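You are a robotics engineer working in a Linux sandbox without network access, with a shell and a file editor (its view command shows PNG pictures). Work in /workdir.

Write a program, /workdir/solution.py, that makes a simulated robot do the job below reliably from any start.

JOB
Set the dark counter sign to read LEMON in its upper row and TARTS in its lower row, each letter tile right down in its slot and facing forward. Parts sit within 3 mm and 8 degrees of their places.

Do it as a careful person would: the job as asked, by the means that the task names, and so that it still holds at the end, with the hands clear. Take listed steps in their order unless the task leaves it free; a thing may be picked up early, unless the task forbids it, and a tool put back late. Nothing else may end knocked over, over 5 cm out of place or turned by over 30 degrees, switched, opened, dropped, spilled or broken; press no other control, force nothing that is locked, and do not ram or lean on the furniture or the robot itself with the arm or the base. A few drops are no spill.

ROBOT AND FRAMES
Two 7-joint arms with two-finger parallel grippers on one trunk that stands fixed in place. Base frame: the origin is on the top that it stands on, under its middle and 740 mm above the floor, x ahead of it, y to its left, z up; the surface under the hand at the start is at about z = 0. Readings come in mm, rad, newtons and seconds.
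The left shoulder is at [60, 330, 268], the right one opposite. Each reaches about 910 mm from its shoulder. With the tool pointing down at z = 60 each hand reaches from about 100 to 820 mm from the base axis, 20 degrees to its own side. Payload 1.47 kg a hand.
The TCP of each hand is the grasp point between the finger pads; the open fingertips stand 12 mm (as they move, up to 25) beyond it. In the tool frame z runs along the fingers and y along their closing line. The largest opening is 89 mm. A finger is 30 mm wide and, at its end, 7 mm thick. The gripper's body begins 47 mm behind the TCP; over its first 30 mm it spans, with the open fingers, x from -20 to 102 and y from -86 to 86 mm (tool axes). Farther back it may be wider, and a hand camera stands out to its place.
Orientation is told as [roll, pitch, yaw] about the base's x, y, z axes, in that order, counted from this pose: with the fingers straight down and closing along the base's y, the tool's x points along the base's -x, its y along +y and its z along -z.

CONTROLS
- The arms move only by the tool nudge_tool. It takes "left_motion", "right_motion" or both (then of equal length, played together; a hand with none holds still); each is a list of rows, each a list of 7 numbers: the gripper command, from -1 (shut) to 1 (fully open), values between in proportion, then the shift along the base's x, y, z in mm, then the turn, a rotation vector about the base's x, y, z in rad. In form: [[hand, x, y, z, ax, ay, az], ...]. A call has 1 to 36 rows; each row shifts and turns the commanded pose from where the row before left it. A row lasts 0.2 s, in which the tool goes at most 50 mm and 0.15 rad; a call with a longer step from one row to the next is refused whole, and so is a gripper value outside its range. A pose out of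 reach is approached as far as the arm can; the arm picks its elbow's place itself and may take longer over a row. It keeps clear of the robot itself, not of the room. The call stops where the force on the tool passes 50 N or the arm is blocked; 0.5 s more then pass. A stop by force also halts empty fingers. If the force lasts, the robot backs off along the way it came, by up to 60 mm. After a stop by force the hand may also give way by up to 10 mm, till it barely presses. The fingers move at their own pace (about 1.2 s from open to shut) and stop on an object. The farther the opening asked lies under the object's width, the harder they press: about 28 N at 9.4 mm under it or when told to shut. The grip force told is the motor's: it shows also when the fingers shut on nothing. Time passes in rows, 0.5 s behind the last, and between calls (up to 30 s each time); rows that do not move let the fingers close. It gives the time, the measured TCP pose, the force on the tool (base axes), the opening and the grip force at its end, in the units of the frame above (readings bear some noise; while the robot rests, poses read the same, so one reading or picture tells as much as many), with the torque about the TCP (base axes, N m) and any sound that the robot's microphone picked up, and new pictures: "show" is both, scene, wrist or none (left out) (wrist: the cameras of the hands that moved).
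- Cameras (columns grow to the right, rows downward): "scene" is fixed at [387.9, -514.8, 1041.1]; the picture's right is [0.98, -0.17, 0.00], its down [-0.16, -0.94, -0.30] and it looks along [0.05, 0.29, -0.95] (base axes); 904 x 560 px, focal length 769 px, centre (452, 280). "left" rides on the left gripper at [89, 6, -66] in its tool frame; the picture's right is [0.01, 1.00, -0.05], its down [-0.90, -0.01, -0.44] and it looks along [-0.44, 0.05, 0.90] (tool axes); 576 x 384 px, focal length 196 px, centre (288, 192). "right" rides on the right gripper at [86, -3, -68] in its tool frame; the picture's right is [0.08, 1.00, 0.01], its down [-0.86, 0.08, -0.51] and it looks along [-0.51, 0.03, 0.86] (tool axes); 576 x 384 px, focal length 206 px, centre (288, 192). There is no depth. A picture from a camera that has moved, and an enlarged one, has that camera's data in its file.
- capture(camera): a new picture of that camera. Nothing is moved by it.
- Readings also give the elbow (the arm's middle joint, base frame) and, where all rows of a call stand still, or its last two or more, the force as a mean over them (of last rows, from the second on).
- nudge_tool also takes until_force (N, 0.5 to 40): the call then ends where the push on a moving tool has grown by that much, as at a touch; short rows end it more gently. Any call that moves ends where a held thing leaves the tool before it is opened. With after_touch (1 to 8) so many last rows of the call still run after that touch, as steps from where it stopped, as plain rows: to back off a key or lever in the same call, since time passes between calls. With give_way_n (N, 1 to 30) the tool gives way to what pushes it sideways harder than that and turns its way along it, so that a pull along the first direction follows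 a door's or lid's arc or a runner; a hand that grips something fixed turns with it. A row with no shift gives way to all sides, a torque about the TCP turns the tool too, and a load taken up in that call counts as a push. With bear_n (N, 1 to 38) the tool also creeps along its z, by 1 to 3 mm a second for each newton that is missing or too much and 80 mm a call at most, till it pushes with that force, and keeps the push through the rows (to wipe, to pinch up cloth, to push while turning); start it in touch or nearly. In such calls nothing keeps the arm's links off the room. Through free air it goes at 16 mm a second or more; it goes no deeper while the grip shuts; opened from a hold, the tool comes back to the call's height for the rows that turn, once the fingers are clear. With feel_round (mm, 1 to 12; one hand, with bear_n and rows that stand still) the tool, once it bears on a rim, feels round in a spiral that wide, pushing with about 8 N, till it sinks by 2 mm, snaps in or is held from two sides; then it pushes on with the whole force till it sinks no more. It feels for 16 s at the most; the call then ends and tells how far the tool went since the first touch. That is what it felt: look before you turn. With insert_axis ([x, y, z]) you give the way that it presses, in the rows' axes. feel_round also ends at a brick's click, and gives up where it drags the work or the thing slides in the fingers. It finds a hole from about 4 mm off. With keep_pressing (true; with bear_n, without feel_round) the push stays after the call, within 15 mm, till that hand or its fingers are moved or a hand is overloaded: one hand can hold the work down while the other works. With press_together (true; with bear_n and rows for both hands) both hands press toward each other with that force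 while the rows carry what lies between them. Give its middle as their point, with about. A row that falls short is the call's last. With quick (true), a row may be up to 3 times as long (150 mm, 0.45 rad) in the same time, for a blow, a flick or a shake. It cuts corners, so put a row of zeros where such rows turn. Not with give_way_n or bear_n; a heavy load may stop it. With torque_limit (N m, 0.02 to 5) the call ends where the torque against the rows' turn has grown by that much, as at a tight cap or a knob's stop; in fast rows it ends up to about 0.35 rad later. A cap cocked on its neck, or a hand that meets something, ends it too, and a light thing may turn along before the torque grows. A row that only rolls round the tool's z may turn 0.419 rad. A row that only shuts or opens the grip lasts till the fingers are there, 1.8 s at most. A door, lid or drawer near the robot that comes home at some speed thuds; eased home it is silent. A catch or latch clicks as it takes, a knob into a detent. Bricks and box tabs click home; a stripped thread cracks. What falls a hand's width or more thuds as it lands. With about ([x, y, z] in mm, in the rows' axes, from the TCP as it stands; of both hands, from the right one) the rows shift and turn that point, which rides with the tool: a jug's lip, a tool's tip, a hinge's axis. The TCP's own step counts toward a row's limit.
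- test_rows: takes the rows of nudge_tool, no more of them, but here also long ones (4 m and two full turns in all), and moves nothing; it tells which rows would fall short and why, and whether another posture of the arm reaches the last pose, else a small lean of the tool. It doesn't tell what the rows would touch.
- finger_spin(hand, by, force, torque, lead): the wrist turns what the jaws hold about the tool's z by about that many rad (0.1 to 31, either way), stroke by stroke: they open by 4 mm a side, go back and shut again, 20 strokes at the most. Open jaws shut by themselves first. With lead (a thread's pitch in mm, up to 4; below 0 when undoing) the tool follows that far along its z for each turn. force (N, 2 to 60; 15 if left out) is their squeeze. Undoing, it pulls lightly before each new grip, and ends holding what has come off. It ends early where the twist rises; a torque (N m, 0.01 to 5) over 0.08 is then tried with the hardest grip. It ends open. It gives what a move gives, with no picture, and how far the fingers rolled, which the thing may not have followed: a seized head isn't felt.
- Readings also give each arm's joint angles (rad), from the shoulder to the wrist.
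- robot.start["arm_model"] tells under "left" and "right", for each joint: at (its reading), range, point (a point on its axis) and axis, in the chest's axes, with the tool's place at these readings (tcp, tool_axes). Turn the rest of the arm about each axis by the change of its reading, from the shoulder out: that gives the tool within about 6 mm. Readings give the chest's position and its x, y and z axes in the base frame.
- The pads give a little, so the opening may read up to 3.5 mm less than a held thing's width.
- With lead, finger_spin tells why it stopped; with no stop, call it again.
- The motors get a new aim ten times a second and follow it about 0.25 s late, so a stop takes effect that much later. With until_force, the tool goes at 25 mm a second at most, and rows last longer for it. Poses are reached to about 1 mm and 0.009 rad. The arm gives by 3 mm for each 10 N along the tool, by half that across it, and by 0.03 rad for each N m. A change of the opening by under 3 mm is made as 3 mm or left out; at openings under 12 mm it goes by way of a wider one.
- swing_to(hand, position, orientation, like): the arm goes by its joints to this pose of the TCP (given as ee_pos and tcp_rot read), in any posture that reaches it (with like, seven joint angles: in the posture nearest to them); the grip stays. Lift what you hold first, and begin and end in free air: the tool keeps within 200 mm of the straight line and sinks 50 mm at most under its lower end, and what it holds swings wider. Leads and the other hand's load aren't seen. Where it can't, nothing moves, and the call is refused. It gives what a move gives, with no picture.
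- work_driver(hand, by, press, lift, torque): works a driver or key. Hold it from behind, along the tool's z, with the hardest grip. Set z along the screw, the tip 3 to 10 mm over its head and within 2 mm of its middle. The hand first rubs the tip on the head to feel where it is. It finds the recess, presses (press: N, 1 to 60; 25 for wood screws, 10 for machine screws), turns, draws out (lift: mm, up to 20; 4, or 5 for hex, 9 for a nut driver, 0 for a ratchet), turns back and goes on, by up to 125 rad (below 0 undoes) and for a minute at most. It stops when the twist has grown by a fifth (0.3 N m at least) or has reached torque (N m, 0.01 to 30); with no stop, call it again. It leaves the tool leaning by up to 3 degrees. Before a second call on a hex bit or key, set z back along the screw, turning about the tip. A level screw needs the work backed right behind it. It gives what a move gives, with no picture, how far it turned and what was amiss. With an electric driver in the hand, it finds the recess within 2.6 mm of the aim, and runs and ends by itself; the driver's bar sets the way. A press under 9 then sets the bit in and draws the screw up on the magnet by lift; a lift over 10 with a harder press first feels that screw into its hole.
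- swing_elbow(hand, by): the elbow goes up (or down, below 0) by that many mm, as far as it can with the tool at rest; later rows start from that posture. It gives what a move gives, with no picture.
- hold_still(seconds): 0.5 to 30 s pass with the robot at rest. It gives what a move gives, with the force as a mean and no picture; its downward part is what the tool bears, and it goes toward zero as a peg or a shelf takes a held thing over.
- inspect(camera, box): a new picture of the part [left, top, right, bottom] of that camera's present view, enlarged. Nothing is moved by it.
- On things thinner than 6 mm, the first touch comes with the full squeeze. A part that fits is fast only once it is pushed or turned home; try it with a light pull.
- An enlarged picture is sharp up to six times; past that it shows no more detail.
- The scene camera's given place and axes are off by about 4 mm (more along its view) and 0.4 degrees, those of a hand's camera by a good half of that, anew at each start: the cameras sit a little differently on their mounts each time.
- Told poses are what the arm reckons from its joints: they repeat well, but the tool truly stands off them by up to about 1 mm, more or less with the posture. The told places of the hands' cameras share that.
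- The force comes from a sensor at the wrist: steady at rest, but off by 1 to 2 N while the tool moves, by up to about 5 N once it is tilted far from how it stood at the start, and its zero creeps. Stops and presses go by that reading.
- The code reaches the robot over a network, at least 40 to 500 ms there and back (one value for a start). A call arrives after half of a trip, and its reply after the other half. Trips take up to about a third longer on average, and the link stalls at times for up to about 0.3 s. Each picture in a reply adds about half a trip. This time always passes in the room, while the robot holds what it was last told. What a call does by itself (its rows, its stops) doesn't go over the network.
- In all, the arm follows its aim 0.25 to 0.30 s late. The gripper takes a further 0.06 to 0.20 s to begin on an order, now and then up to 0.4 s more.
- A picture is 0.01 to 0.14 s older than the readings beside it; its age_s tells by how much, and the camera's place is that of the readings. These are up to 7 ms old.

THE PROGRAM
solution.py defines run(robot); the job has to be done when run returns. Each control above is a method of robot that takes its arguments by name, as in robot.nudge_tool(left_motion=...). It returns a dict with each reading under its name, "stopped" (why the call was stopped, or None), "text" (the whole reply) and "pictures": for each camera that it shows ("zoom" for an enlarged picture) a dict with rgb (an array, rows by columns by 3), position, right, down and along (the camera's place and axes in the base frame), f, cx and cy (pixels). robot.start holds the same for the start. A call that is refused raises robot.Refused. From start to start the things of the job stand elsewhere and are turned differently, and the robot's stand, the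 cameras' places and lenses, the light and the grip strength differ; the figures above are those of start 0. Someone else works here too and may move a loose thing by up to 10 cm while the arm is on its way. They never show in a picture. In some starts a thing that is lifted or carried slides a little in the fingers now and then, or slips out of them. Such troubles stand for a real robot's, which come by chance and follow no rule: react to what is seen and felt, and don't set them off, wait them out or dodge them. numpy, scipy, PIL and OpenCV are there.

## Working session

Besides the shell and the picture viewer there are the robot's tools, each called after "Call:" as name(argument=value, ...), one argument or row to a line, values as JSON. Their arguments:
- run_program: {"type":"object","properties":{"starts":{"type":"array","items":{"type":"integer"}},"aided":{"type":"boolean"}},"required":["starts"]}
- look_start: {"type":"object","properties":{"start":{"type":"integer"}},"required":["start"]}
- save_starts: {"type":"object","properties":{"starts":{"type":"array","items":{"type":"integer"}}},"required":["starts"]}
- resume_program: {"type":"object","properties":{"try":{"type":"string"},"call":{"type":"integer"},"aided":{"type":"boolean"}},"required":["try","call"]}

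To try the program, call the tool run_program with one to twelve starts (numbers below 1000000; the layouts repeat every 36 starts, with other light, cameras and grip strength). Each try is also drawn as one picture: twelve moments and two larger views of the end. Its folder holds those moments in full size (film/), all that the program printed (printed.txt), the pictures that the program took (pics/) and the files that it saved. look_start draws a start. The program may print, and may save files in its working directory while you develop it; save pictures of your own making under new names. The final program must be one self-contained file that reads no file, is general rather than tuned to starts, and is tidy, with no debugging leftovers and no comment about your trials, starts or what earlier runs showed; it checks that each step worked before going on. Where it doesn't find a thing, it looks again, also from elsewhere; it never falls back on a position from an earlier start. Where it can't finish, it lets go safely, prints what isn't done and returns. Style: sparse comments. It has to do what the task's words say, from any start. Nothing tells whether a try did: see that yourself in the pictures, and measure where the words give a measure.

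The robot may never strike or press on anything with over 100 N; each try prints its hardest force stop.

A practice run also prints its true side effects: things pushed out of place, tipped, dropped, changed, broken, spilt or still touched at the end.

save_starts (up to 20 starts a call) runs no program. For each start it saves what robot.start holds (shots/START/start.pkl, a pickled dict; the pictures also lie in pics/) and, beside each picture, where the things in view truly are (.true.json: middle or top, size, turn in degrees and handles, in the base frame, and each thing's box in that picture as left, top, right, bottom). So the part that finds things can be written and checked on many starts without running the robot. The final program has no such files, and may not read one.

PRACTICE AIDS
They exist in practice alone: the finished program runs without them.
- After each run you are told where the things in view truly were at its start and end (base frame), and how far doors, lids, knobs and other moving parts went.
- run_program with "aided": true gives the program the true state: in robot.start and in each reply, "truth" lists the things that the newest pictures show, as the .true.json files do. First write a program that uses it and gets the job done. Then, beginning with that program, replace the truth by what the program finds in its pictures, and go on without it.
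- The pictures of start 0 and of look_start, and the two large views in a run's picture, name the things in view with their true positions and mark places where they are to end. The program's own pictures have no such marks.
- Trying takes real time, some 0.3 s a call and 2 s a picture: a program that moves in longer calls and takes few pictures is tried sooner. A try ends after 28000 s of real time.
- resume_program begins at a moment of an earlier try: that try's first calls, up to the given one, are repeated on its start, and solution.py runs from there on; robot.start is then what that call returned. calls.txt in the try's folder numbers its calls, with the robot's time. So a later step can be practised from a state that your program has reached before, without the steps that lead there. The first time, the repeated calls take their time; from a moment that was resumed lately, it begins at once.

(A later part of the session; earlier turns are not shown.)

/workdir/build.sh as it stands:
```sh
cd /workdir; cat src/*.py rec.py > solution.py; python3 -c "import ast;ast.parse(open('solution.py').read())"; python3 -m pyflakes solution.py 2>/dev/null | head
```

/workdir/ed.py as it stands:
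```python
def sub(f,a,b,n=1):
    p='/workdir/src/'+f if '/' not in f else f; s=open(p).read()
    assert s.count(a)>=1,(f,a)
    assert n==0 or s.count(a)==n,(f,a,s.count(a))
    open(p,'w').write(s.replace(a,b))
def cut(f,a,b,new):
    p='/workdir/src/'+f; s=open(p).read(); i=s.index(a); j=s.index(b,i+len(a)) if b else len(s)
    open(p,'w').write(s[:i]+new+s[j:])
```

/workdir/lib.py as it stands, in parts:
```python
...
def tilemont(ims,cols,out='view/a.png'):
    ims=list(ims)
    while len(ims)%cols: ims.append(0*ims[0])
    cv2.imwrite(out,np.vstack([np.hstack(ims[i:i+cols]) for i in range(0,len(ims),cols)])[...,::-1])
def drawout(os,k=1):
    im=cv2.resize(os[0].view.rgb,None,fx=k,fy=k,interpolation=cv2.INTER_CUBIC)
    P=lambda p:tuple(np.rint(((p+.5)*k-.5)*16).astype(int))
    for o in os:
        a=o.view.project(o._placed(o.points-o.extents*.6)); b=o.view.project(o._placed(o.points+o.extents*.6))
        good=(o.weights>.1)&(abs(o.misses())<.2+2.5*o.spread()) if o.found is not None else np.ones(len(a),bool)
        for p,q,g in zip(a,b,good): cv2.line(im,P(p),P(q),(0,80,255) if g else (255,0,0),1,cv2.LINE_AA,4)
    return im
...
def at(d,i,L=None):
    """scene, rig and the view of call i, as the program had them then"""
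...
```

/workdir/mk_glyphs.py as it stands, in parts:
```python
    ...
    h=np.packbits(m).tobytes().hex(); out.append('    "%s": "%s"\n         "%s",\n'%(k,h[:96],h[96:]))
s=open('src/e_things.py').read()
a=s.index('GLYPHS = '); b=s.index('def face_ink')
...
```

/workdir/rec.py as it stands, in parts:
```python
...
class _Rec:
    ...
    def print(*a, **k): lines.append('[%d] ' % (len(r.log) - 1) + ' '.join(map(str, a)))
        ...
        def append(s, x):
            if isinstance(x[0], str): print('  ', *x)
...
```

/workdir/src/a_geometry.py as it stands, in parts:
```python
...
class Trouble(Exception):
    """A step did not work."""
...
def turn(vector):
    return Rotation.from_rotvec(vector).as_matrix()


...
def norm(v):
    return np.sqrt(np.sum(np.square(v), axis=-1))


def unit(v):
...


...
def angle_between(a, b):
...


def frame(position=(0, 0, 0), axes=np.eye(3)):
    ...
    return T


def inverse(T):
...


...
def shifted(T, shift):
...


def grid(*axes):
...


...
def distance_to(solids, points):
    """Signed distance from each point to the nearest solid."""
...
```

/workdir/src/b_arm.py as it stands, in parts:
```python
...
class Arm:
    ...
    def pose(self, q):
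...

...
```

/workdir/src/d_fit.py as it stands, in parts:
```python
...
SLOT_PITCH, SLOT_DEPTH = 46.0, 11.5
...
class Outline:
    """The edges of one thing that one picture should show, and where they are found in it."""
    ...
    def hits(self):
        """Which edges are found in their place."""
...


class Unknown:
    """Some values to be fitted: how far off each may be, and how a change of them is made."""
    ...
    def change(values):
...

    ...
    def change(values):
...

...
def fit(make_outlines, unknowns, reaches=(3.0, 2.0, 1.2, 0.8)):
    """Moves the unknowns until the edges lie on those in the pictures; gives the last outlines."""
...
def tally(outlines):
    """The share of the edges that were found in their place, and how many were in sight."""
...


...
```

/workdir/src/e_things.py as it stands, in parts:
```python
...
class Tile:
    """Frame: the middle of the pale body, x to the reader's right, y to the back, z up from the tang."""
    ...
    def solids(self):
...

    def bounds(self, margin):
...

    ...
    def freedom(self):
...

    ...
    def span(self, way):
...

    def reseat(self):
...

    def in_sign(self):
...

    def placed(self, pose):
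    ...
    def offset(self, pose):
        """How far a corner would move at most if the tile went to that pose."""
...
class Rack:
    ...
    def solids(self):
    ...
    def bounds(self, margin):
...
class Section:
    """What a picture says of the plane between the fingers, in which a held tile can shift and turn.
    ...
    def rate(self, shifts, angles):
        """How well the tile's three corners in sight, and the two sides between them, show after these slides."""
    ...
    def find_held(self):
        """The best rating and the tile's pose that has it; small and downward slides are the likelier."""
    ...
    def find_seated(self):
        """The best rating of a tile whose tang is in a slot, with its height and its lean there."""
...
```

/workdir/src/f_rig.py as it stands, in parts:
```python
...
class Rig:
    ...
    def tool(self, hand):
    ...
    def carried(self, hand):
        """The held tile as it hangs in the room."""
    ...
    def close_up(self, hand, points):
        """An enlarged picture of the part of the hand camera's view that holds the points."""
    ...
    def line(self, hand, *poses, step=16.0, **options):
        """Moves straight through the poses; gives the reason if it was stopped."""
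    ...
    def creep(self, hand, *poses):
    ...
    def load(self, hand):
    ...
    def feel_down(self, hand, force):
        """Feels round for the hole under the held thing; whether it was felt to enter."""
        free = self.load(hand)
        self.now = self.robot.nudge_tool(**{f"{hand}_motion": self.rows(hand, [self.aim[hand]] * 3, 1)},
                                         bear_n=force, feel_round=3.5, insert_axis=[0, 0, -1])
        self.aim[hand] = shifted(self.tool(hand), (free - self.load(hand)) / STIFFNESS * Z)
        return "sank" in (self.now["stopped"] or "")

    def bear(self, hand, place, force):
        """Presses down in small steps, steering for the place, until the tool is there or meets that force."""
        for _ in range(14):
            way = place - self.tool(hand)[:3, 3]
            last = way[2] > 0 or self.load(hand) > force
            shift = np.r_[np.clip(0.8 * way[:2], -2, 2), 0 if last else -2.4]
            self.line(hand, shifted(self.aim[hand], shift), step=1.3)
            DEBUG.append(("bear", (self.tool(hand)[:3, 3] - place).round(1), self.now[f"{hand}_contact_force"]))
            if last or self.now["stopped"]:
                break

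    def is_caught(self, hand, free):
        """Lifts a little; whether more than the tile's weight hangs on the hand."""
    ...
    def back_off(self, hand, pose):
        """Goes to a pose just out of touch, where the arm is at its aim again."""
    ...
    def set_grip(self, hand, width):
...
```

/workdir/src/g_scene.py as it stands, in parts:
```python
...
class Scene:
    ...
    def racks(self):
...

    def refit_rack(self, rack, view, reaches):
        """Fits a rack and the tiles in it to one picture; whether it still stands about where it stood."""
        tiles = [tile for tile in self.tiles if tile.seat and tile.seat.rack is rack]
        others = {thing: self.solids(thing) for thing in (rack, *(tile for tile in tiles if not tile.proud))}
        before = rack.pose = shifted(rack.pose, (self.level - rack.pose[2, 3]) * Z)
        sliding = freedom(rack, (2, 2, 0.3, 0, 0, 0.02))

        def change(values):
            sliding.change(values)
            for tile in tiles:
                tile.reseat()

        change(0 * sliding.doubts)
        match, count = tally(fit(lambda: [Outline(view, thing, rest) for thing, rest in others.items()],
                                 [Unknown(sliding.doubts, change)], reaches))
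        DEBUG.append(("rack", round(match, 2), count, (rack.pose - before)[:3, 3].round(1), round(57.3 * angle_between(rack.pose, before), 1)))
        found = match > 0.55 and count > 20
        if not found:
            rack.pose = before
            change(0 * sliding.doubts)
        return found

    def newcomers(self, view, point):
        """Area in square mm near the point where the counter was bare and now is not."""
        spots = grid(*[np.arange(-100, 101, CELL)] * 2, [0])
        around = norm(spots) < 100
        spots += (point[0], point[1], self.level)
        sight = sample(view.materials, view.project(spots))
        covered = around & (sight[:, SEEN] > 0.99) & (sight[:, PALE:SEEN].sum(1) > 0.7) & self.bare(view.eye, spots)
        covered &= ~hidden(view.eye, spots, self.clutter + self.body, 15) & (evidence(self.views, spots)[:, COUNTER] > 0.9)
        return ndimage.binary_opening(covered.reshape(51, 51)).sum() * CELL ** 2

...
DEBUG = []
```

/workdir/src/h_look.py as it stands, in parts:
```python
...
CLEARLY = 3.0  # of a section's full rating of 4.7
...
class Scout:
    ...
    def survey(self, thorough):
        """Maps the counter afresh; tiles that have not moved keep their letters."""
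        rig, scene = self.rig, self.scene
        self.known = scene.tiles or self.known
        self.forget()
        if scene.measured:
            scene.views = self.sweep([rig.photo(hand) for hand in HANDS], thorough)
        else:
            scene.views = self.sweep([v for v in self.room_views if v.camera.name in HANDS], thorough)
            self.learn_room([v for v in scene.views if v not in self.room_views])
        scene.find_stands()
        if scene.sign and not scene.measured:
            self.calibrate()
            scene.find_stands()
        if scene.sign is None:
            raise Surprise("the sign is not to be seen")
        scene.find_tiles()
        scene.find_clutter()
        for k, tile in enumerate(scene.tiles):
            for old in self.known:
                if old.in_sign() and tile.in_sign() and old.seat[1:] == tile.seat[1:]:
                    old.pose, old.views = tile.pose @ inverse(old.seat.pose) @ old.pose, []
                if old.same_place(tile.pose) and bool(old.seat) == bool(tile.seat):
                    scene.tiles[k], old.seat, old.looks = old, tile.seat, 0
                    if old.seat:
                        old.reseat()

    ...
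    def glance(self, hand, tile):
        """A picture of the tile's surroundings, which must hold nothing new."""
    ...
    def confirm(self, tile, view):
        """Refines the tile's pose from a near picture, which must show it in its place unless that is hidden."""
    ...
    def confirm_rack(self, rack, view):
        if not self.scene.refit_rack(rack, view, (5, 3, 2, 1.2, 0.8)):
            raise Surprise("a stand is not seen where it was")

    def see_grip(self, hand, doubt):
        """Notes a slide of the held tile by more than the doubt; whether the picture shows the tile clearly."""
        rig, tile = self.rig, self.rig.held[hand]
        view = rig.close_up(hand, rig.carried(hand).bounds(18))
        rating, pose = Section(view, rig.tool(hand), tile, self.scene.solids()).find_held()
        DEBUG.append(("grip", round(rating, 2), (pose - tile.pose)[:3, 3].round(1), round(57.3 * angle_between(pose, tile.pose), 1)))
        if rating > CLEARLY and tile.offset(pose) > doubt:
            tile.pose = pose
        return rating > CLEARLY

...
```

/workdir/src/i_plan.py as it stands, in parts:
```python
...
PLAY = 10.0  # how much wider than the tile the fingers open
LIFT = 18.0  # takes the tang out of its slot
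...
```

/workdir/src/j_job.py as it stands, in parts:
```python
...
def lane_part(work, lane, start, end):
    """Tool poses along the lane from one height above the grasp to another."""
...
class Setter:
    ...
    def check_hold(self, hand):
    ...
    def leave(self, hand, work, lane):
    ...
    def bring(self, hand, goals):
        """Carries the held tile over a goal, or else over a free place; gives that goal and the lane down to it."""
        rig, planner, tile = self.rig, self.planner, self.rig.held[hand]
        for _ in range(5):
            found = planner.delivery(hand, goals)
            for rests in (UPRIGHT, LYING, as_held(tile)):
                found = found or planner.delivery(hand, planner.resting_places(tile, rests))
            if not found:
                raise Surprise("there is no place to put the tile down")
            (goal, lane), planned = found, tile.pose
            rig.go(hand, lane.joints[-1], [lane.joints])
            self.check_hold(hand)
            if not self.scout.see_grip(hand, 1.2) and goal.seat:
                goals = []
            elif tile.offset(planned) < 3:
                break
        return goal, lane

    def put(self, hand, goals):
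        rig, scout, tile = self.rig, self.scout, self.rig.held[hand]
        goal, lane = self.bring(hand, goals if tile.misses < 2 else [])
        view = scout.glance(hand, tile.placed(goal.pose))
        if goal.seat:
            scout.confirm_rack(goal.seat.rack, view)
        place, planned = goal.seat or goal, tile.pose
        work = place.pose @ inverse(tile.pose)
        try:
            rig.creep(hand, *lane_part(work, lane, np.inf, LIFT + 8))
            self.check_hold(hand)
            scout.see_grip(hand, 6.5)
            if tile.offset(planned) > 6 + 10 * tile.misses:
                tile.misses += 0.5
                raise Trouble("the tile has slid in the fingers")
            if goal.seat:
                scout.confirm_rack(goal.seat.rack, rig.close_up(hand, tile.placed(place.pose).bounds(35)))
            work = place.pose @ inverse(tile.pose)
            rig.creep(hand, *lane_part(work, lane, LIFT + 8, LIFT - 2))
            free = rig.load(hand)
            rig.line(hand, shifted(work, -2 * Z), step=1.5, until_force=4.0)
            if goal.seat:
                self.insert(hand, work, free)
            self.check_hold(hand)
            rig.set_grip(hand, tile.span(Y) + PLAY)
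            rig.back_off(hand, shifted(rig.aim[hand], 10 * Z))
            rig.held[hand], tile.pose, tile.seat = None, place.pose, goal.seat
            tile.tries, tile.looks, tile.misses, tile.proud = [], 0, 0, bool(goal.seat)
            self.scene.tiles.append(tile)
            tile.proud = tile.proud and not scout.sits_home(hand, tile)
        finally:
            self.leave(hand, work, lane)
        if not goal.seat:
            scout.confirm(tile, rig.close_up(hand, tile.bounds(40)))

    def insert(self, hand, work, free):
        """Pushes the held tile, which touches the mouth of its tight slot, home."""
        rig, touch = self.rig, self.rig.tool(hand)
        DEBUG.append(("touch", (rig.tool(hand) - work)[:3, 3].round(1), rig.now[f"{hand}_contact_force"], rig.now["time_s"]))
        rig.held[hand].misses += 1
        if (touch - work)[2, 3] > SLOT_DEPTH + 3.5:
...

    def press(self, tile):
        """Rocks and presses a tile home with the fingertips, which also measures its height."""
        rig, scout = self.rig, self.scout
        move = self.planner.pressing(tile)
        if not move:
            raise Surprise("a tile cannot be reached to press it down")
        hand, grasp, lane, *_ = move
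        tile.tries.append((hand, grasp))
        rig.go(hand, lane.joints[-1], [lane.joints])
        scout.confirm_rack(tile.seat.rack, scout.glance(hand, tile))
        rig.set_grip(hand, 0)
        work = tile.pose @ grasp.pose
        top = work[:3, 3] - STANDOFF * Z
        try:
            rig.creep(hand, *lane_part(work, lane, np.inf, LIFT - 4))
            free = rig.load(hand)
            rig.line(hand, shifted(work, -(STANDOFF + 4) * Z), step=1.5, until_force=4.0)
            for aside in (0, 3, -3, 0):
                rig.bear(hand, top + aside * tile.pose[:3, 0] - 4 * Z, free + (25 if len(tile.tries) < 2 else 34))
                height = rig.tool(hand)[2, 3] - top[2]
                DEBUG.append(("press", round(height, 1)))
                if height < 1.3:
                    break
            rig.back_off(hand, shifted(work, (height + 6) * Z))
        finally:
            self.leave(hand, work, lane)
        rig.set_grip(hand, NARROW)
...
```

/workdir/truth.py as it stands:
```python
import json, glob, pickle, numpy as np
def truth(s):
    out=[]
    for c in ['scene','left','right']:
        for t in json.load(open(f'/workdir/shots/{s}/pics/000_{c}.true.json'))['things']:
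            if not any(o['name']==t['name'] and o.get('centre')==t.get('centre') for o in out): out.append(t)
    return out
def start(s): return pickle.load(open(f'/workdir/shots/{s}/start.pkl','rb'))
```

```bash
cd /workdir && cat lib.py t_sec.py | cut -c1-260
```

```text
import glob
for _f in sorted(glob.glob('/workdir/src/*.py')): exec(compile(open(_f).read(),_f,'exec'))
np.set_printoptions(precision=2,suppress=True,linewidth=170)
from truth import *
def loadlog(d):
    L=pickle.load(open(d+'/log.pkl','rb'))
    for _,_,o in L:
        if isinstance(o,dict):
            for p in o['pictures'].values(): p['rgb']=cv2.imdecode(p['rgb'],1)
    return L
class Refused(Exception): pass
class Fake:
    Refused=Refused
    def __init__(s,st): s.start=st
def logviews(d,scene=None):
    scene=scene or Scene(); L=loadlog(d); rig=Rig(Fake(L[0][2]),scene); V=[]
    for i,(n,k,o) in enumerate(L):
        if not isinstance(o,dict): continue
        if 'left_ee_pos' in o: rig.now=o
        for c,p in o['pictures'].items():
            v=rig.view(k['camera'] if c=='zoom' else c,p); v.i=i; v.zoom=c=='zoom'; v.width=rig.width(v.camera.name) if v.camera.name!='scene' else 0; v.truth=o.get('truth'); V.append(v)
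        if i==0 and scene.counter is None: scene.counter=Counter(V)
    return rig,V,L
def tilemont(ims,cols,out='view/a.png'):
    ims=list(ims)
    while len(ims)%cols: ims.append(0*ims[0])
    cv2.imwrite(out,np.vstack([np.hstack(ims[i:i+cols]) for i in range(0,len(ims),cols)])[...,::-1])
def drawout(os,k=1):
    im=cv2.resize(os[0].view.rgb,None,fx=k,fy=k,interpolation=cv2.INTER_CUBIC)
    P=lambda p:tuple(np.rint(((p+.5)*k-.5)*16).astype(int))
    for o in os:
        a=o.view.project(o._placed(o.points-o.extents*.6)); b=o.view.project(o._placed(o.points+o.extents*.6))
        good=(o.weights>.1)&(abs(o.misses())<.2+2.5*o.spread()) if o.found is not None else np.ones(len(a),bool)
        for p,q,g in zip(a,b,good): cv2.line(im,P(p),P(q),(0,80,255) if g else (255,0,0),1,cv2.LINE_AA,4)
    return im
def logtruth(L):
    T=[]
    for _,_,o in L:
        for t in (o.get('truth') or []) if isinstance(o,dict) else []:
            if 'centre' in t and not any(u['name']==t['name'] and norm(np.subtract(u['centre'],t['centre']))<5 for u in T): T.append(t)
    return T
def matim(v):
    return (v.materials[...,:4]@np.array([(0,90,0),(255,255,255),(230,160,40),(150,30,30)])+(1-v.materials[...,4:])*(v.rgb*.5+(0,0,120))).clip(0,255).astype('u1')
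def restore(d):
    S=pickle.load(open(d+'/scene.pkl','rb')); sc=Scene(); sc.counter=Counter.__new__(Counter); vars(sc.counter).update(S['counter'])
    rig,V,L=logviews(d,sc); sc.level,sc.scale,sc.measured=S['level'],S['scale'],True
    for h in HANDS: rig.cameras[h].error=S['errors'][h]
    for h,g in S['grey'].items(): rig.cameras[h].to_grey=g
    first=min(v.i for v in V if v.zoom); sc.views=[v for v in V if v.i<first and v.camera.name!='scene']
    return sc,rig,V,L,S
def crops(views,p,r=70,n=6,size=250):
    p=np.array([p],float); vs=[v for v in views if v.within(v.project(p))[0]]; vs.sort(key=lambda v:-v.worth(p+grid((-20,0,20),(-20,0,20),[0])).mean()); a=[];b=[]
    for v in vs[:n]:
        k=size/(2*r*v.f/((p[0]-v.eye)@v.pose[:3,2])); c=v.project(p)[0]; M=np.array([[k,0,size/2-k*c[0]],[0,k,size/2-k*c[1]]])
        a.append(cv2.warpAffine(v.rgb,M,(size,size))); b.append(cv2.warpAffine(matim(v),M,(size,size)))
    pad=[np.zeros((size,size,3),'u1')]*(n-len(a)); return a+pad+b+pad
def full(d):
    sc,rig,V,L,S=restore(d)
    sc.sign,*sc.blocks=[Rack(sc.scale,4 if k else 5) for k in range(len(S['racks']))]
    for r,p in zip(sc.racks(),S['racks']): r.pose=p
    sc.card=Card(); sc.card.pose,sc.card.scale=S['card']
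    for P,l,seat in S['tiles']:
        t=Tile(P,sc.scale,seat and Seat(sc.racks()[seat[0]],*seat[1:])); t.letter=l; sc.tiles.append(t)
        if t.seat: t.reseat()
    return sc,rig,V,L,S
_logs={}
def at(d,i,L=None):
    """scene, rig and the view of call i, as the program had them then"""
    if d not in _logs: _logs.clear(); _logs[d]=loadlog(d),pickle.load(open(d+'/states.pkl','rb'))
    L,SS=_logs[d]; S=SS[min(k for k in SS if k>=i)]; i=min(i,len(L)-1)
    st=Setter.__new__(Setter); sc=st.scene=Scene(); sc.counter=Counter.__new__(Counter); vars(sc.counter).update(S['counter'])
    rig=st.rig=Rig(Fake(L[0][2]),sc); sc.level,sc.scale,sc.measured,sc.clutter=S['level'],S['scale'],True,S['clutter']
    st.scout=Scout.__new__(Scout); vars(st.scout).update(rig=rig,scene=sc,known=[],alarms=[]); st.planner=Planner(rig,sc)
    for h in HANDS: rig.cameras[h].error=S['errors'][h]; rig.held[h]=None if S['held'][h] is None else Tile(S['held'][h],sc.scale)
    for h,g in S['grey'].items(): rig.cameras[h].to_grey=g
    if S['racks']:
        sc.sign,*sc.blocks=[Rack(sc.scale,4 if k else 5) for k in range(len(S['racks']))]
        for r,p in zip(sc.racks(),S['racks']): r.pose=p
    if S['card']: sc.card=Card(); sc.card.pose,sc.card.scale=S['card']
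    for P,l,seat in S['tiles']:
        t=Tile(P,sc.scale,seat and Seat(sc.racks()[seat[0]],*seat[1:])); t.letter=l; sc.tiles.append(t)
    def now(j): return next(o for n,k,o in L[j::-1] if isinstance(o,dict) and 'left_ee_pos' in o)
    def view(j):
        n,k,o=L[j]; rig.now=now(j); v=rig.view(k['camera'],[*o['pictures'].values()][0]); v.truth=o.get('truth'); v.i=j; rig.now=now(i); return v
    for h in HANDS:
        js=[j for j in range(i+1) if L[j][0]=='capture' and L[j][1]['camera']==h]
        if js: view(js[-1])
    rig.now=now(i); st.view=view; st.L=L
    return st,sc,rig,(view(i) if L[i][0] in('capture','inspect') else None)
from lib import *
import sys,os,time
# dataset of in-hand pictures with truth
def collect(ds):
    out=[]
    for d in ds:
        for l in open(d+'/out.txt'):
            if ']    grip' in l:
                i=int(l[1:l.index(']')]); st,sc,rig,v=at(d,i); h=v.camera.name
                if not rig.held[h]: continue
                t=rig.carried(h)
                if t.pose[2,3]<125: continue
                tr=min([x for x in v.truth if 'tile' in x['name']],key=lambda x:norm(x['centre']-t.pose[:3,3]))
                v.materials; v.contrasts
                out.append((d[5:]+':%d'%i,v,rig.tool(h),rig.held[h].pose,sc.scale,tr))
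    return out
if __name__=='__main__':
    import lib
    D=collect(sys.argv[1:]); rng=np.random.default_rng(1); ims=[]; E=[]
    for name,v,tool,pose,s,tr in D:
        res=[]
        true=np.array(tr['centre'])
        for k in range(3):
            p=pose if k==0 else frame(pose[:3,3]+rng.uniform(-9,9,3)*(X+Z),turn(rng.uniform(-.2,.2)*Y)@pose[:3,:3])
            t0=time.time(); c,P=Section(v,tool,Tile(p,s),[]).find_held(); W=tool@P
            e=((W@[0,0,-6*s,1])[:3]-true)@W[:3,:3]; tilt=np.degrees(np.arccos(min(1,W[2,2])))
            bad=norm(e[[0,2]])>2.8 or abs(tilt-tr['tilt'])>3
            E.append((k,c,e[0],e[2],tilt-tr['tilt'])); res.append('%.1f %4.1f %4.1f %3.0f%s'%(c,e[0],e[2],tilt-tr['tilt'],'!' if bad else ' '))
            if bad and len(ims)<6 and (not ims or last!=name):
                last=name; ims.append(drawout([Outline(v,Tile(W,s),[],behind_robot=False)])); cv2.putText(ims[-1],name,(5,20),0,.6,(255,0,0),2)
        if '!' in ''.join(res): print(name,' | '.join(res))
    E=np.array(E); print(time.time()-t0,np.percentile(E[:,1:],(5,50,95),axis=0))
    if ims: tilemont(ims,3)
```

```bash
cd /workdir && cat > t_h.py <<'E'
from lib import *
import sys
ims=[]
for d,i in [('runs/021_start2',353),('runs/021_start2',356),('runs/021_start2',457),('runs/021_start1',205),('runs/021_start0',325)]:
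    st,sc,rig,v=at(d,i); h=v.camera.name
    ims.append(v.rgb.copy())
    if rig.held[h] is not None:
        S=Section(v,rig.tool(h),rig.held[h],sc.solids()); c,P=S.find_held()
        a,b,g=grid(np.arange(-1.5,1.6,.3),np.arange(-1.5,1.6,.3),np.arange(-.04,.041,.01)).T
        print(i,c,S.rate(a+1j*b,g).max())
        ims[-1]=drawout([Outline(v,Tile(rig.tool(h)@P,sc.scale),[],behind_robot=False)])
tilemont(ims,3)
E
python3 t_h.py
```

```text
353 3.9374688445654833 3.9270136414234784
356 3.7904564542726984 2.5028296408439807
457 3.652982944779077 3.071986199016016
205 3.622519255749615 3.13359816296815
```

View /workdir/view/a.png

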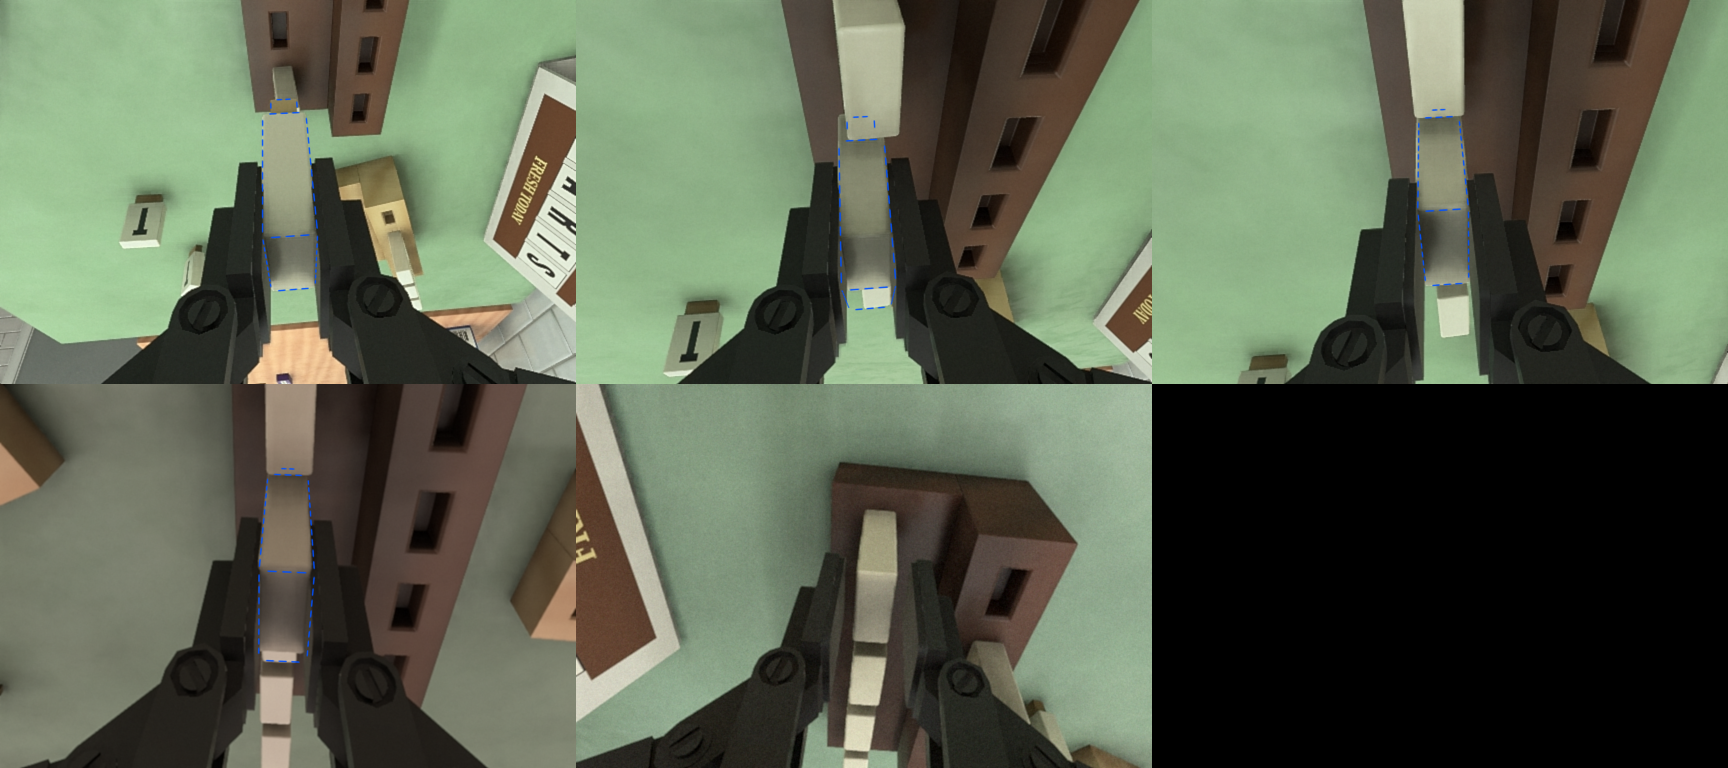

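```bash
cd /workdir && sed -n 50,245p src/d_fit.py
```

```text
    for k, point in enumerate(profile):
        if k != 2:
            rows += edge(point - end, point + end, faces[k - 1], faces[k], piece=9.0)
        for side in (-1, 1):
            rows += edge(point + side * end, profile[(k + 1) % 6] + side * end, side * X, faces[k])
    for (y, z), column in itertools.product(ROW_PLACES, range(columns)):
        mouth = np.array([(column - (columns - 1) / 2) * SLOT_PITCH, y, z - SLOT_CHAMFER])
        for out, along in ((X, Y), (-X, Y), (Y, X), (-Y, X)):
            half = np.r_[SLOT_HALF, 0]
            rows += edge(mouth + (out - along) * half, mouth + (out + along) * half, unit(Z - out), -out, piece=8.0)
    return np.array(rows)


def finger_edges(width):
    rows = []
    for side, (x, inner, outer, back, length) in itertools.product((-1, 1), FINGER_STEPS):
        corner = np.array([x, side * (width / 2 + outer), tip_reach(width) - back])
        rows += edge(corner, corner + side * (inner - outer) * Y, X, Z, piece=0.8, trim=0.7)
        rows += edge(corner, corner - length * Z, X, side * Y, piece=2.5, trim=1.5)
    return np.array(rows)


class Outline:
    """The edges of one thing that one picture should show, and where they are found in it."""

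    def __init__(self, view, thing, others=(), behind_robot=True):
        self.view, self.thing = view, thing
        edges = thing.edges
        to_eye = unit(apply(inverse(thing.pose), [view.eye]) / thing.scale - edges[:, :3])
        facing = np.sort([np.sum(to_eye * edges[:, 6:9], 1), np.sum(to_eye * edges[:, 9:12], 1)], axis=0)
        outward = edges[:, 6:9] + edges[:, 9:12]
        grazed = unit(np.cross(to_eye, edges[:, 3:6]))
        grazed *= np.sign(np.sum(grazed * outward, 1))[:, None]
        rim = facing[0] < 0
        points = edges[:, :3] + edges[:, 12:] * (np.where(rim[:, None], grazed, unit(outward)) - outward)
        shown = (facing[1] > 0.05) & (rim | (facing[0] > 0.07))
        for end in (-1, 1):
            ends = self._placed(edges[:, :3] + end * edges[:, 3:6] + 2.5 * to_eye + 0.1 * outward)
            shown &= view.within(view.project(ends), 3) & ~hidden(view.eye, ends, thing.solids())
            shown &= ~hidden(view.eye, ends, others, 0.7)
            if behind_robot:
                shown &= ~view.behind_robot(ends)
        self.points, self.extents, self.rim = points[shown], edges[shown, 3:6], rim[shown]
        self.zoom = view.f / np.maximum((self._placed(self.points) - view.eye) @ view.pose[:3, 2], 20)
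        self.found = self.normals = self.weights = None

    def _placed(self, points):
        return apply(self.thing.pose, points * self.thing.scale)

    def pixels(self):
        return self.view.project(self._placed(self.points))

    def profiles(self, reach, steps):
        """Edge strength across each piece, at offsets (pixels) of up to reach mm."""
        middle = self.pixels()
        along = self.view.project(self._placed(self.points + self.extents)) - middle
        self.normals = unit(along[:, ::-1] * (-1, 1))
        spacing = np.maximum(reach * self.zoom, 3.0) / steps
        offsets = spacing[:, None] * np.arange(-steps - 1, steps + 2)
        spots = (middle[:, None, None] + offsets[:, :, None, None] * self.normals[:, None, None]
                 + np.linspace(-1, 1, 7)[:, None] * along[:, None, None])
        colours = sample(self.view.contrasts, spots).mean(2)
        return offsets[:, 1:-1], norm(colours[:, 2:] - colours[:, :-2]) / np.minimum(2 * spacing, 2.5)[:, None]

    def search(self, reach):
        offsets, strength = self.profiles(reach, int(np.clip(2 * reach * self.zoom.max(), 8, 40)))
        before, at, after = strength[:, :-2], strength[:, 1:-1], strength[:, 2:]
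        nearness = np.exp(-1.5 * np.square(offsets[:, 1:-1] / offsets[:, -1:]))
        merit = ((at >= before) & (at > after)) * np.sqrt(at) * nearness
        rows, best = np.arange(len(at)), merit.argmax(1)
        before, at, after = before[rows, best], at[rows, best], after[rows, best]
        between = np.clip((after - before) / np.maximum(4 * at - 2 * before - 2 * after, 1e-6), -1, 1)
        offset = offsets[rows, best + 1] + between * (offsets[:, 1] - offsets[:, 0])
        self.found = self.pixels() + offset[:, None] * self.normals
        self.weights = ramp(at, 0.012, 0.05) * (merit.max(1) > 0)

    def misses(self):
        """Distances in mm between the edges and their finds."""
        return np.sum((self.pixels() - self.found) * self.normals, 1) / self.zoom

    def spread(self):
        return np.hypot(np.where(self.rim, 0.12, 0.25), 0.35 / self.zoom)

    def hits(self):
        """Which edges are found in their place."""
        return (self.weights > 0.1) & (np.abs(self.misses()) < 0.2 + 2.5 * self.spread())


class Unknown:
    """Some values to be fitted: how far off each may be, and how a change of them is made."""

    def __init__(self, doubts, change, so_far=0.0):
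        self.doubts, self.change = np.array(doubts, float), change
        self.total = np.zeros(len(self.doubts)) + so_far


def freedom(thing, doubts, axes=np.eye(3)):
    """Lets a thing shift along and turn about the axes: six doubts, zero where it cannot."""
    free = np.flatnonzero(doubts)

    def change(values):
        step = np.zeros(6)
        step[free] = values
        thing.pose = frame(thing.pose[:3, 3] + axes @ step[:3], turn(axes @ step[3:]) @ thing.pose[:3, :3])

    return Unknown(np.array(doubts)[free], change)


def resizing(things, doubt):
    def change(values):
        for thing in things:
            thing.scale += values[0]

    return Unknown([doubt], change)


def mounting(camera):
    def change(values):
        camera.error = camera.error + values

    return Unknown((2.5, 2.5, 4.5, 0.004, 0.004, 0.004), change, camera.error)


def wobble(view):
    """The arm's own error at the place where one picture was taken."""
    def change(values):
        view.error = view.error + values

    return Unknown((0.5, 0.5, 0.5, 5e-4, 5e-4, 5e-4), change, view.error)


SLIDING = (10, 10, 0, 0, 0, 0.3)


def fit(make_outlines, unknowns, reaches=(3.0, 2.0, 1.2, 0.8)):
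    """Moves the unknowns until the edges lie on those in the pictures; gives the last outlines."""
    doubts = np.concatenate([u.doubts for u in unknowns])
    outlines = []
    for reach in reaches:
        outlines = [o for o in make_outlines() if len(o.points) >= 4]
        if not outlines:
            break
        for outline in outlines:
            outline.search(reach)
        spread = np.concatenate([o.spread() for o in outlines])
        found = np.concatenate([o.weights for o in outlines])
        misses = np.concatenate([o.misses() for o in outlines])
        columns = []
        for unknown in unknowns:
            for step in np.diag(unknown.doubts * 1e-3):
                unknown.change(step)
                columns.append((np.concatenate([o.misses() for o in outlines]) - misses) * 1e3)
                unknown.change(-step)
        J, total = np.array(columns).T, np.concatenate([u.total for u in unknowns]) / doubts
        step = np.zeros(len(doubts))
        for tolerance in np.geomspace(reach, reach / 8, 6):
            weights = found / spread ** 2 / (1 + np.square((misses + J @ step) / np.hypot(tolerance, 1.5 * spread))) ** 2
            step = -np.linalg.solve((J.T * weights) @ J + np.eye(len(step)), (J.T * weights) @ misses + total)
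        parts = np.split(step * doubts, np.cumsum([len(u.doubts) for u in unknowns]))
        for unknown, part in zip(unknowns, parts):
            unknown.change(part)
            unknown.total += part
    return outlines


def tally(outlines):
    """The share of the edges that were found in their place, and how many were in sight."""
    count = sum(len(o.points) for o in outlines)
    return sum(o.hits().sum() for o in outlines) / max(count, 1), count


def best_shift(outline, motions, reach):
    """Of the trial motions (frames, applied in the base frame), the one that lays most edges on the picture's."""
    offsets, strength = outline.profiles(reach, 60)
    strength = ndimage.gaussian_filter1d(np.minimum(strength, 0.08), 2.0, axis=1)
    moved = outline.view.project(apply(motions @ outline.thing.pose, outline.points * outline.thing.scale))
    across = np.sum((moved - outline.pixels()) * outline.normals, -1)
    column = np.rint(60 + 60 * across / offsets[:, -1]).astype(int)
    hits = strength[np.arange(len(strength)), np.clip(column, 0, 120)] * ((column >= 0) & (column <= 120))
    return motions[np.argmax(hits.sum(1))]


class Fingers:
    """The fingers as one picture saw them: they tie its camera to the tool."""
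    scale = 1.0

    def __init__(self, view, width):
        self.view, self.pose, self.edges = view, view.tool, finger_edges(width)

    def solids(self):
        return []

    def align_camera(self):
        axes, steps = self.view.pose[:3, :3], np.linspace(-9, 9, 37)
        motion = best_shift(Outline(self.view, self, behind_robot=False), frame(grid(steps, steps, [0]) @ axes.T), 14)
        self.view.camera.error[:3] -= motion[:3, 3] @ axes
```

```bash
cd /workdir && cat > t_rack.py <<'E'
from lib import *
import sys
rng=np.random.default_rng(0); R=[]
def refit(sc,rack,view,reaches,doubts):
    tiles=[t for t in sc.tiles if t.seat and t.seat.rack is rack]
    others={t:sc.solids(t) for t in (rack,*tiles)}
    sl=freedom(rack,doubts)
    def ch(v):
        sl.change(v)
        for t in tiles: t.reseat()
    ch(0*sl.doubts)
    os=fit(lambda:[Outline(view,t,r) for t,r in others.items()],[Unknown(sl.doubts,ch)],reaches)
    if not os: return 0,0,0,0
    h=np.concatenate([o.hits() for o in os]); L=np.concatenate([abs(unit(o.extents)[:,0])>.9 for o in os])
    return h.mean(),h[L].mean(),h[~L].mean(),(~L).sum()
for d in sys.argv[1:]:
    for l in open(d+'/out.txt'):
        if ']    rack' in l and rng.random()<.6:
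            i=int(l[1:l.index(']')]); st,sc,rig,v=at(d,i); p=rig.tool(v.camera.name)[:3,3]
            rack=min(sc.racks(),key=lambda r:distance_to(r.solids(),p*(1,1,0)))
            rack.pose[2,3]=sc.level
            m0=refit(sc,rack,v,(5,3,2,1.2,.8),(2,2,.3,0,0,.02)); P=rack.pose.copy(); P[2,3]=sc.level
            if min(m0[:3])<.75: print(d,i,np.round(m0,2)); continue
            for k in range(2):
                sh=P[:3,:3]@(rng.uniform(-12,12),rng.uniform(-8,8)*k,0); Q=frame(P[:3,3]+sh,turn(rng.uniform(-.05,.05)*k*Z)@P[:3,:3]); row=[norm(sh),m0[3]]
                for re,do in (((5,3,2,1.2,.8),(2,2,.3,0,0,.02)),((14,10,7,5,3,2,1.2,.8),(6,6,.3,0,0,.05))):
                    rack.pose=Q.copy(); m=refit(sc,rack,v,re,do); row+=[norm((rack.pose-P)[:2,3]),*m[:3]]
                R.append(row)
R=np.array(R); print(len(R),'cross count min',np.sort(R[:,1])[:8])
for o in (2,6):
    ok=R[:,o]<1.5; print('ok',ok.mean(),'good min',R[ok,o+1:o+4].min(0),'bad top all',np.sort(R[~ok,o+1])[-6:],'bad top min',np.sort(R[~ok,o+2:o+4].min(1))[-6:])
E
time python3 t_rack.py runs/021_start{0,1,29}
```

```text
runs/021_start0 245 [ 0.86  0.99  0.69 51.  ]
runs/021_start0 325 [  0.64   0.8    0.55 138.  ]
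runs/021_start0 437 [  0.77   0.81   0.74 163.  ]
runs/021_start1 206 [ 0.86  0.92  0.71 45.  ]
runs/021_start1 379 [  0.52   0.42   0.64 100.  ]
144 cross count min [ 8.  8.  9.  9. 15. 15. 18. 18.]
ok 0.3611111111111111 good min [0.85 0.83 0.78] bad top all [0.78 0.81 0.82 0.84 0.86 0.88] bad top min [0.59 0.61 0.63 0.65 0.67 0.67]
ok 0.875 good min [0.33 0.28 0.36] bad top all [0.7  0.71 0.71 0.79 0.87 0.88] bad top min [0.48 0.5  0.53 0.53 0.54 0.6 ]
real	2m23.547s
user	2m43.124s
sys	0m1.102s
```

```bash
cd /workdir && python3 - <<'E'
from ed import *
cut('g_scene.py','    def refit_rack(','    def newcomers(','''    def refit_rack(self, rack, view):
        """Fits a rack and the tiles in it to one picture; whether it still stands about where it stood."""
        tiles = [tile for tile in self.tiles if tile.seat and tile.seat.rack is rack]
        others = {thing: self.solids(thing) for thing in (rack, *(tile for tile in tiles if not tile.proud))}
        before = shifted(rack.pose, (self.level - rack.pose[2, 3]) * Z)
        sliding, best = freedom(rack, (3, 3, 0.3, 0, 0, 0.03)), (0.55, before)

        def change(values=0.0):
            sliding.change(values)
            for tile in tiles:
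                tile.reseat()

        for aside, coarse in ((0, ()), (0, (14, 10, 7)), (-9, (7,)), (9, (7,))):
            rack.pose = before @ frame(aside * X)
            change()
            outlines = fit(lambda: [Outline(view, thing, rest) for thing, rest in others.items()],
                           [Unknown(sliding.doubts, change)], (*coarse, 5, 3, 2, 1.2, 0.8))
            if tally(outlines)[1] > 20:
                hits = np.concatenate([o.hits() for o in outlines])
                lengthwise = np.concatenate([np.abs(unit(o.extents)[:, 0]) > 0.9 for o in outlines])
                match = min((hits[part].sum() + 1) / (part.sum() + 1) for part in (lengthwise, ~lengthwise))
                best = max(best, (match, rack.pose), key=lambda fitted: fitted[0])
            if best[0] > 0.8:
                break
        rack.pose = best[1]
        change()
        DEBUG.append(("rack", round(best[0], 2), tally(outlines)[1], (rack.pose - before)[:3, 3].round(1), round(57.3 * angle_between(rack.pose, before), 1)))
        return best[1] is not before

''')
sub('h_look.py','refit_rack(rack, view, (5, 3, 2, 1.2, 0.8))','refit_rack(rack, view)')
cut('h_look.py','    def see_grip(',None,'''    def see_grip(self, hand):
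        """The held tile's pose between the fingers, or None if the picture does not show it clearly."""
        rig, tile = self.rig, self.rig.held[hand]
        view = rig.close_up(hand, rig.carried(hand).bounds(18))
        rating, pose = Section(view, rig.tool(hand), tile, self.scene.solids()).find_held()
        DEBUG.append(("grip", round(rating, 2), (pose - tile.pose)[:3, 3].round(1), round(57.3 * angle_between(pose, tile.pose), 1)))
        if rating < CLEARLY:
            return None
        return pose if tile.offset(pose) > 1.5 else tile.pose

    def sits_home(self, hand, tile):
        """Whether the tile between the open fingers is seen to stand upright and right down in its slot."""
        view, tool = self.rig.close_up(hand, tile.bounds(30)), self.rig.tool(hand)
        if not self.scene.refit_rack(tile.seat.rack, view):
            return False
        tool = tool @ frame(Y * (inverse(tool) @ tile.pose)[:3, 3])
        section = Section(view, tool, tile.placed(inverse(tool) @ tile.pose), self.scene.solids(tile))
        rating, height, lean = section.find_seated()
        DEBUG.append(("sits", round(rating, 2), round(height, 1), round(57.3 * lean, 1)))
        return rating > CLEARLY and height < 1.8 and abs(lean) < 0.055
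''')
sub('h_look.py','''        for k, tile in enumerate(scene.tiles):
            for old in self.known:''','''        for k, tile in enumerate(scene.tiles):
            tile.proud = tile.in_sign()
            for old in self.known:''')
sub('j_job.py','''            if not self.scout.see_grip(hand, 1.2) and goal.seat:
                goals = []
            elif tile.offset(planned) < 3:
                break
''','''            seen = self.scout.see_grip(hand)
            tile.pose = planned if seen is None else seen
            if seen is None and goal.seat:
                goals = []
            elif tile.offset(planned) < 3:
                break
''')
cut('j_job.py','    def put(','    def press(','''    def put(self, hand, goals):
        rig, scout, tile = self.rig, self.scout, self.rig.held[hand]
        goal, lane = self.bring(hand, goals if tile.attempts < 3 else [])
        view = scout.glance(hand, tile.placed(goal.pose))
        if goal.seat:
            scout.confirm_rack(goal.seat.rack, view)
        tile.attempts += 1
        place = goal.seat or goal
        work = place.pose @ inverse(tile.pose)
        try:
            rig.creep(hand, *lane_part(work, lane, np.inf, LIFT + 8))
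            self.check_hold(hand)
            if tile.attempts == 1 and ((seen := scout.see_grip(hand)) is None or tile.offset(seen) > 6.5):
                raise Trouble("the tile seems to have slid in the fingers")
            if goal.seat:
                scout.confirm_rack(goal.seat.rack, rig.close_up(hand, tile.placed(place.pose).bounds(35)))
            work = place.pose @ inverse(tile.pose)
            if rig.line(hand, *lane_part(work, lane, LIFT + 8, LIFT - 2), step=3.0, until_force=4.0):
                raise Trouble("the tile touches too early")
            free = rig.load(hand)
            rig.line(hand, shifted(work, -2 * Z), step=1.5, until_force=4.0)
            self.check_hold(hand)
            if goal.seat:
                self.insert(hand, work, free)
            down = (rig.tool(hand) - work)[2, 3] < 1.5
            rig.set_grip(hand, tile.span(Y) + PLAY)
            rig.back_off(hand, shifted(rig.aim[hand], 10 * Z))
            rig.held[hand], tile.pose, tile.seat = None, place.pose, goal.seat
            tile.tries, tile.looks, tile.attempts, tile.proud = [], 0, 0, bool(goal.seat)
            self.scene.tiles.append(tile)
            tile.proud = tile.proud and not (down and scout.sits_home(hand, tile))
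        finally:
            self.leave(hand, work, lane)
        if not goal.seat:
            scout.confirm(tile, rig.close_up(hand, tile.bounds(40)))

    def insert(self, hand, work, free):
        """Pushes the held tile, which touches the mouth of its tight slot, as deep as the grip can."""
        rig, touch = self.rig, self.rig.tool(hand)

        def push(force):
            upright = rig.tool(hand)
            rig.bear(hand, np.r_[upright[:2, 3], work[2, 3] - 2], free + force)
            rig.line(hand, shifted(upright, (rig.tool(hand) - upright)[2, 3] * Z))

        def has_entered():
            self.check_hold(hand)
            return rig.tool(hand)[2, 3] < min(max(touch[2, 3] - 2.5, work[2, 3] + 6), work[2, 3] + 9)

        DEBUG.append(("touch", (rig.tool(hand) - work)[:3, 3].round(1), rig.now[f"{hand}_contact_force"], rig.now["time_s"]))
        if (touch - work)[2, 3] > SLOT_DEPTH + 3.5:
            raise Trouble("the tile touches too early")
        push(16)
        DEBUG.append(("push", (rig.tool(hand) - work)[:3, 3].round(1)))
        if has_entered():
            return
        found = rig.feel_down(hand, 11.0)
        DEBUG.append(("feel", (rig.tool(hand) - work)[:3, 3].round(1), found))
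        if not (has_entered() or found or rig.is_caught(hand, free)):
            rig.back_off(hand, shifted(touch, 8 * Z))
            raise Trouble("the tile does not find its slot")
        push(16)

''')
sub('j_job.py','''            for aside in (0, 3, -3, 0):
                rig.bear(hand, top + aside * tile.pose[:3, 0] - 4 * Z, free + (25 if len(tile.tries) < 2 else 34))''','''            for aside, force in ((0, 25), (3, 28), (-3, 31), (0, 38)):
                rig.bear(hand, top + aside * tile.pose[:3, 0] - 4 * Z, free + force)''')
sub('e_things.py','self.misses','self.attempts')
sub('f_rig.py','feel_round=3.5','feel_round=2.5')
sub('f_rig.py','for _ in range(14):','for _ in range(20):')
E
grep -n "misses" src/[e-j]*; sh build.sh
cat > summ.sh <<'E'
for d in "$@"; do echo "== $d"; grep -E "touch|push|feel|sits|press|Trying|proof|carry|Trace" $d/out.txt | sed -E 's/ +/ /g; s/(touch|push|feel) \[ ?[^ ]+ [^ ]+ ([^] ]+) ?\].*/\1 \2/' | cut -c1-70 | awk '/carry/{printf "\n%s", $1 $3; next} {$1=""; printf "%s", $0}' | sed 's/Trying again:/!/g'; echo; done
E
```

```text
(no output)
```

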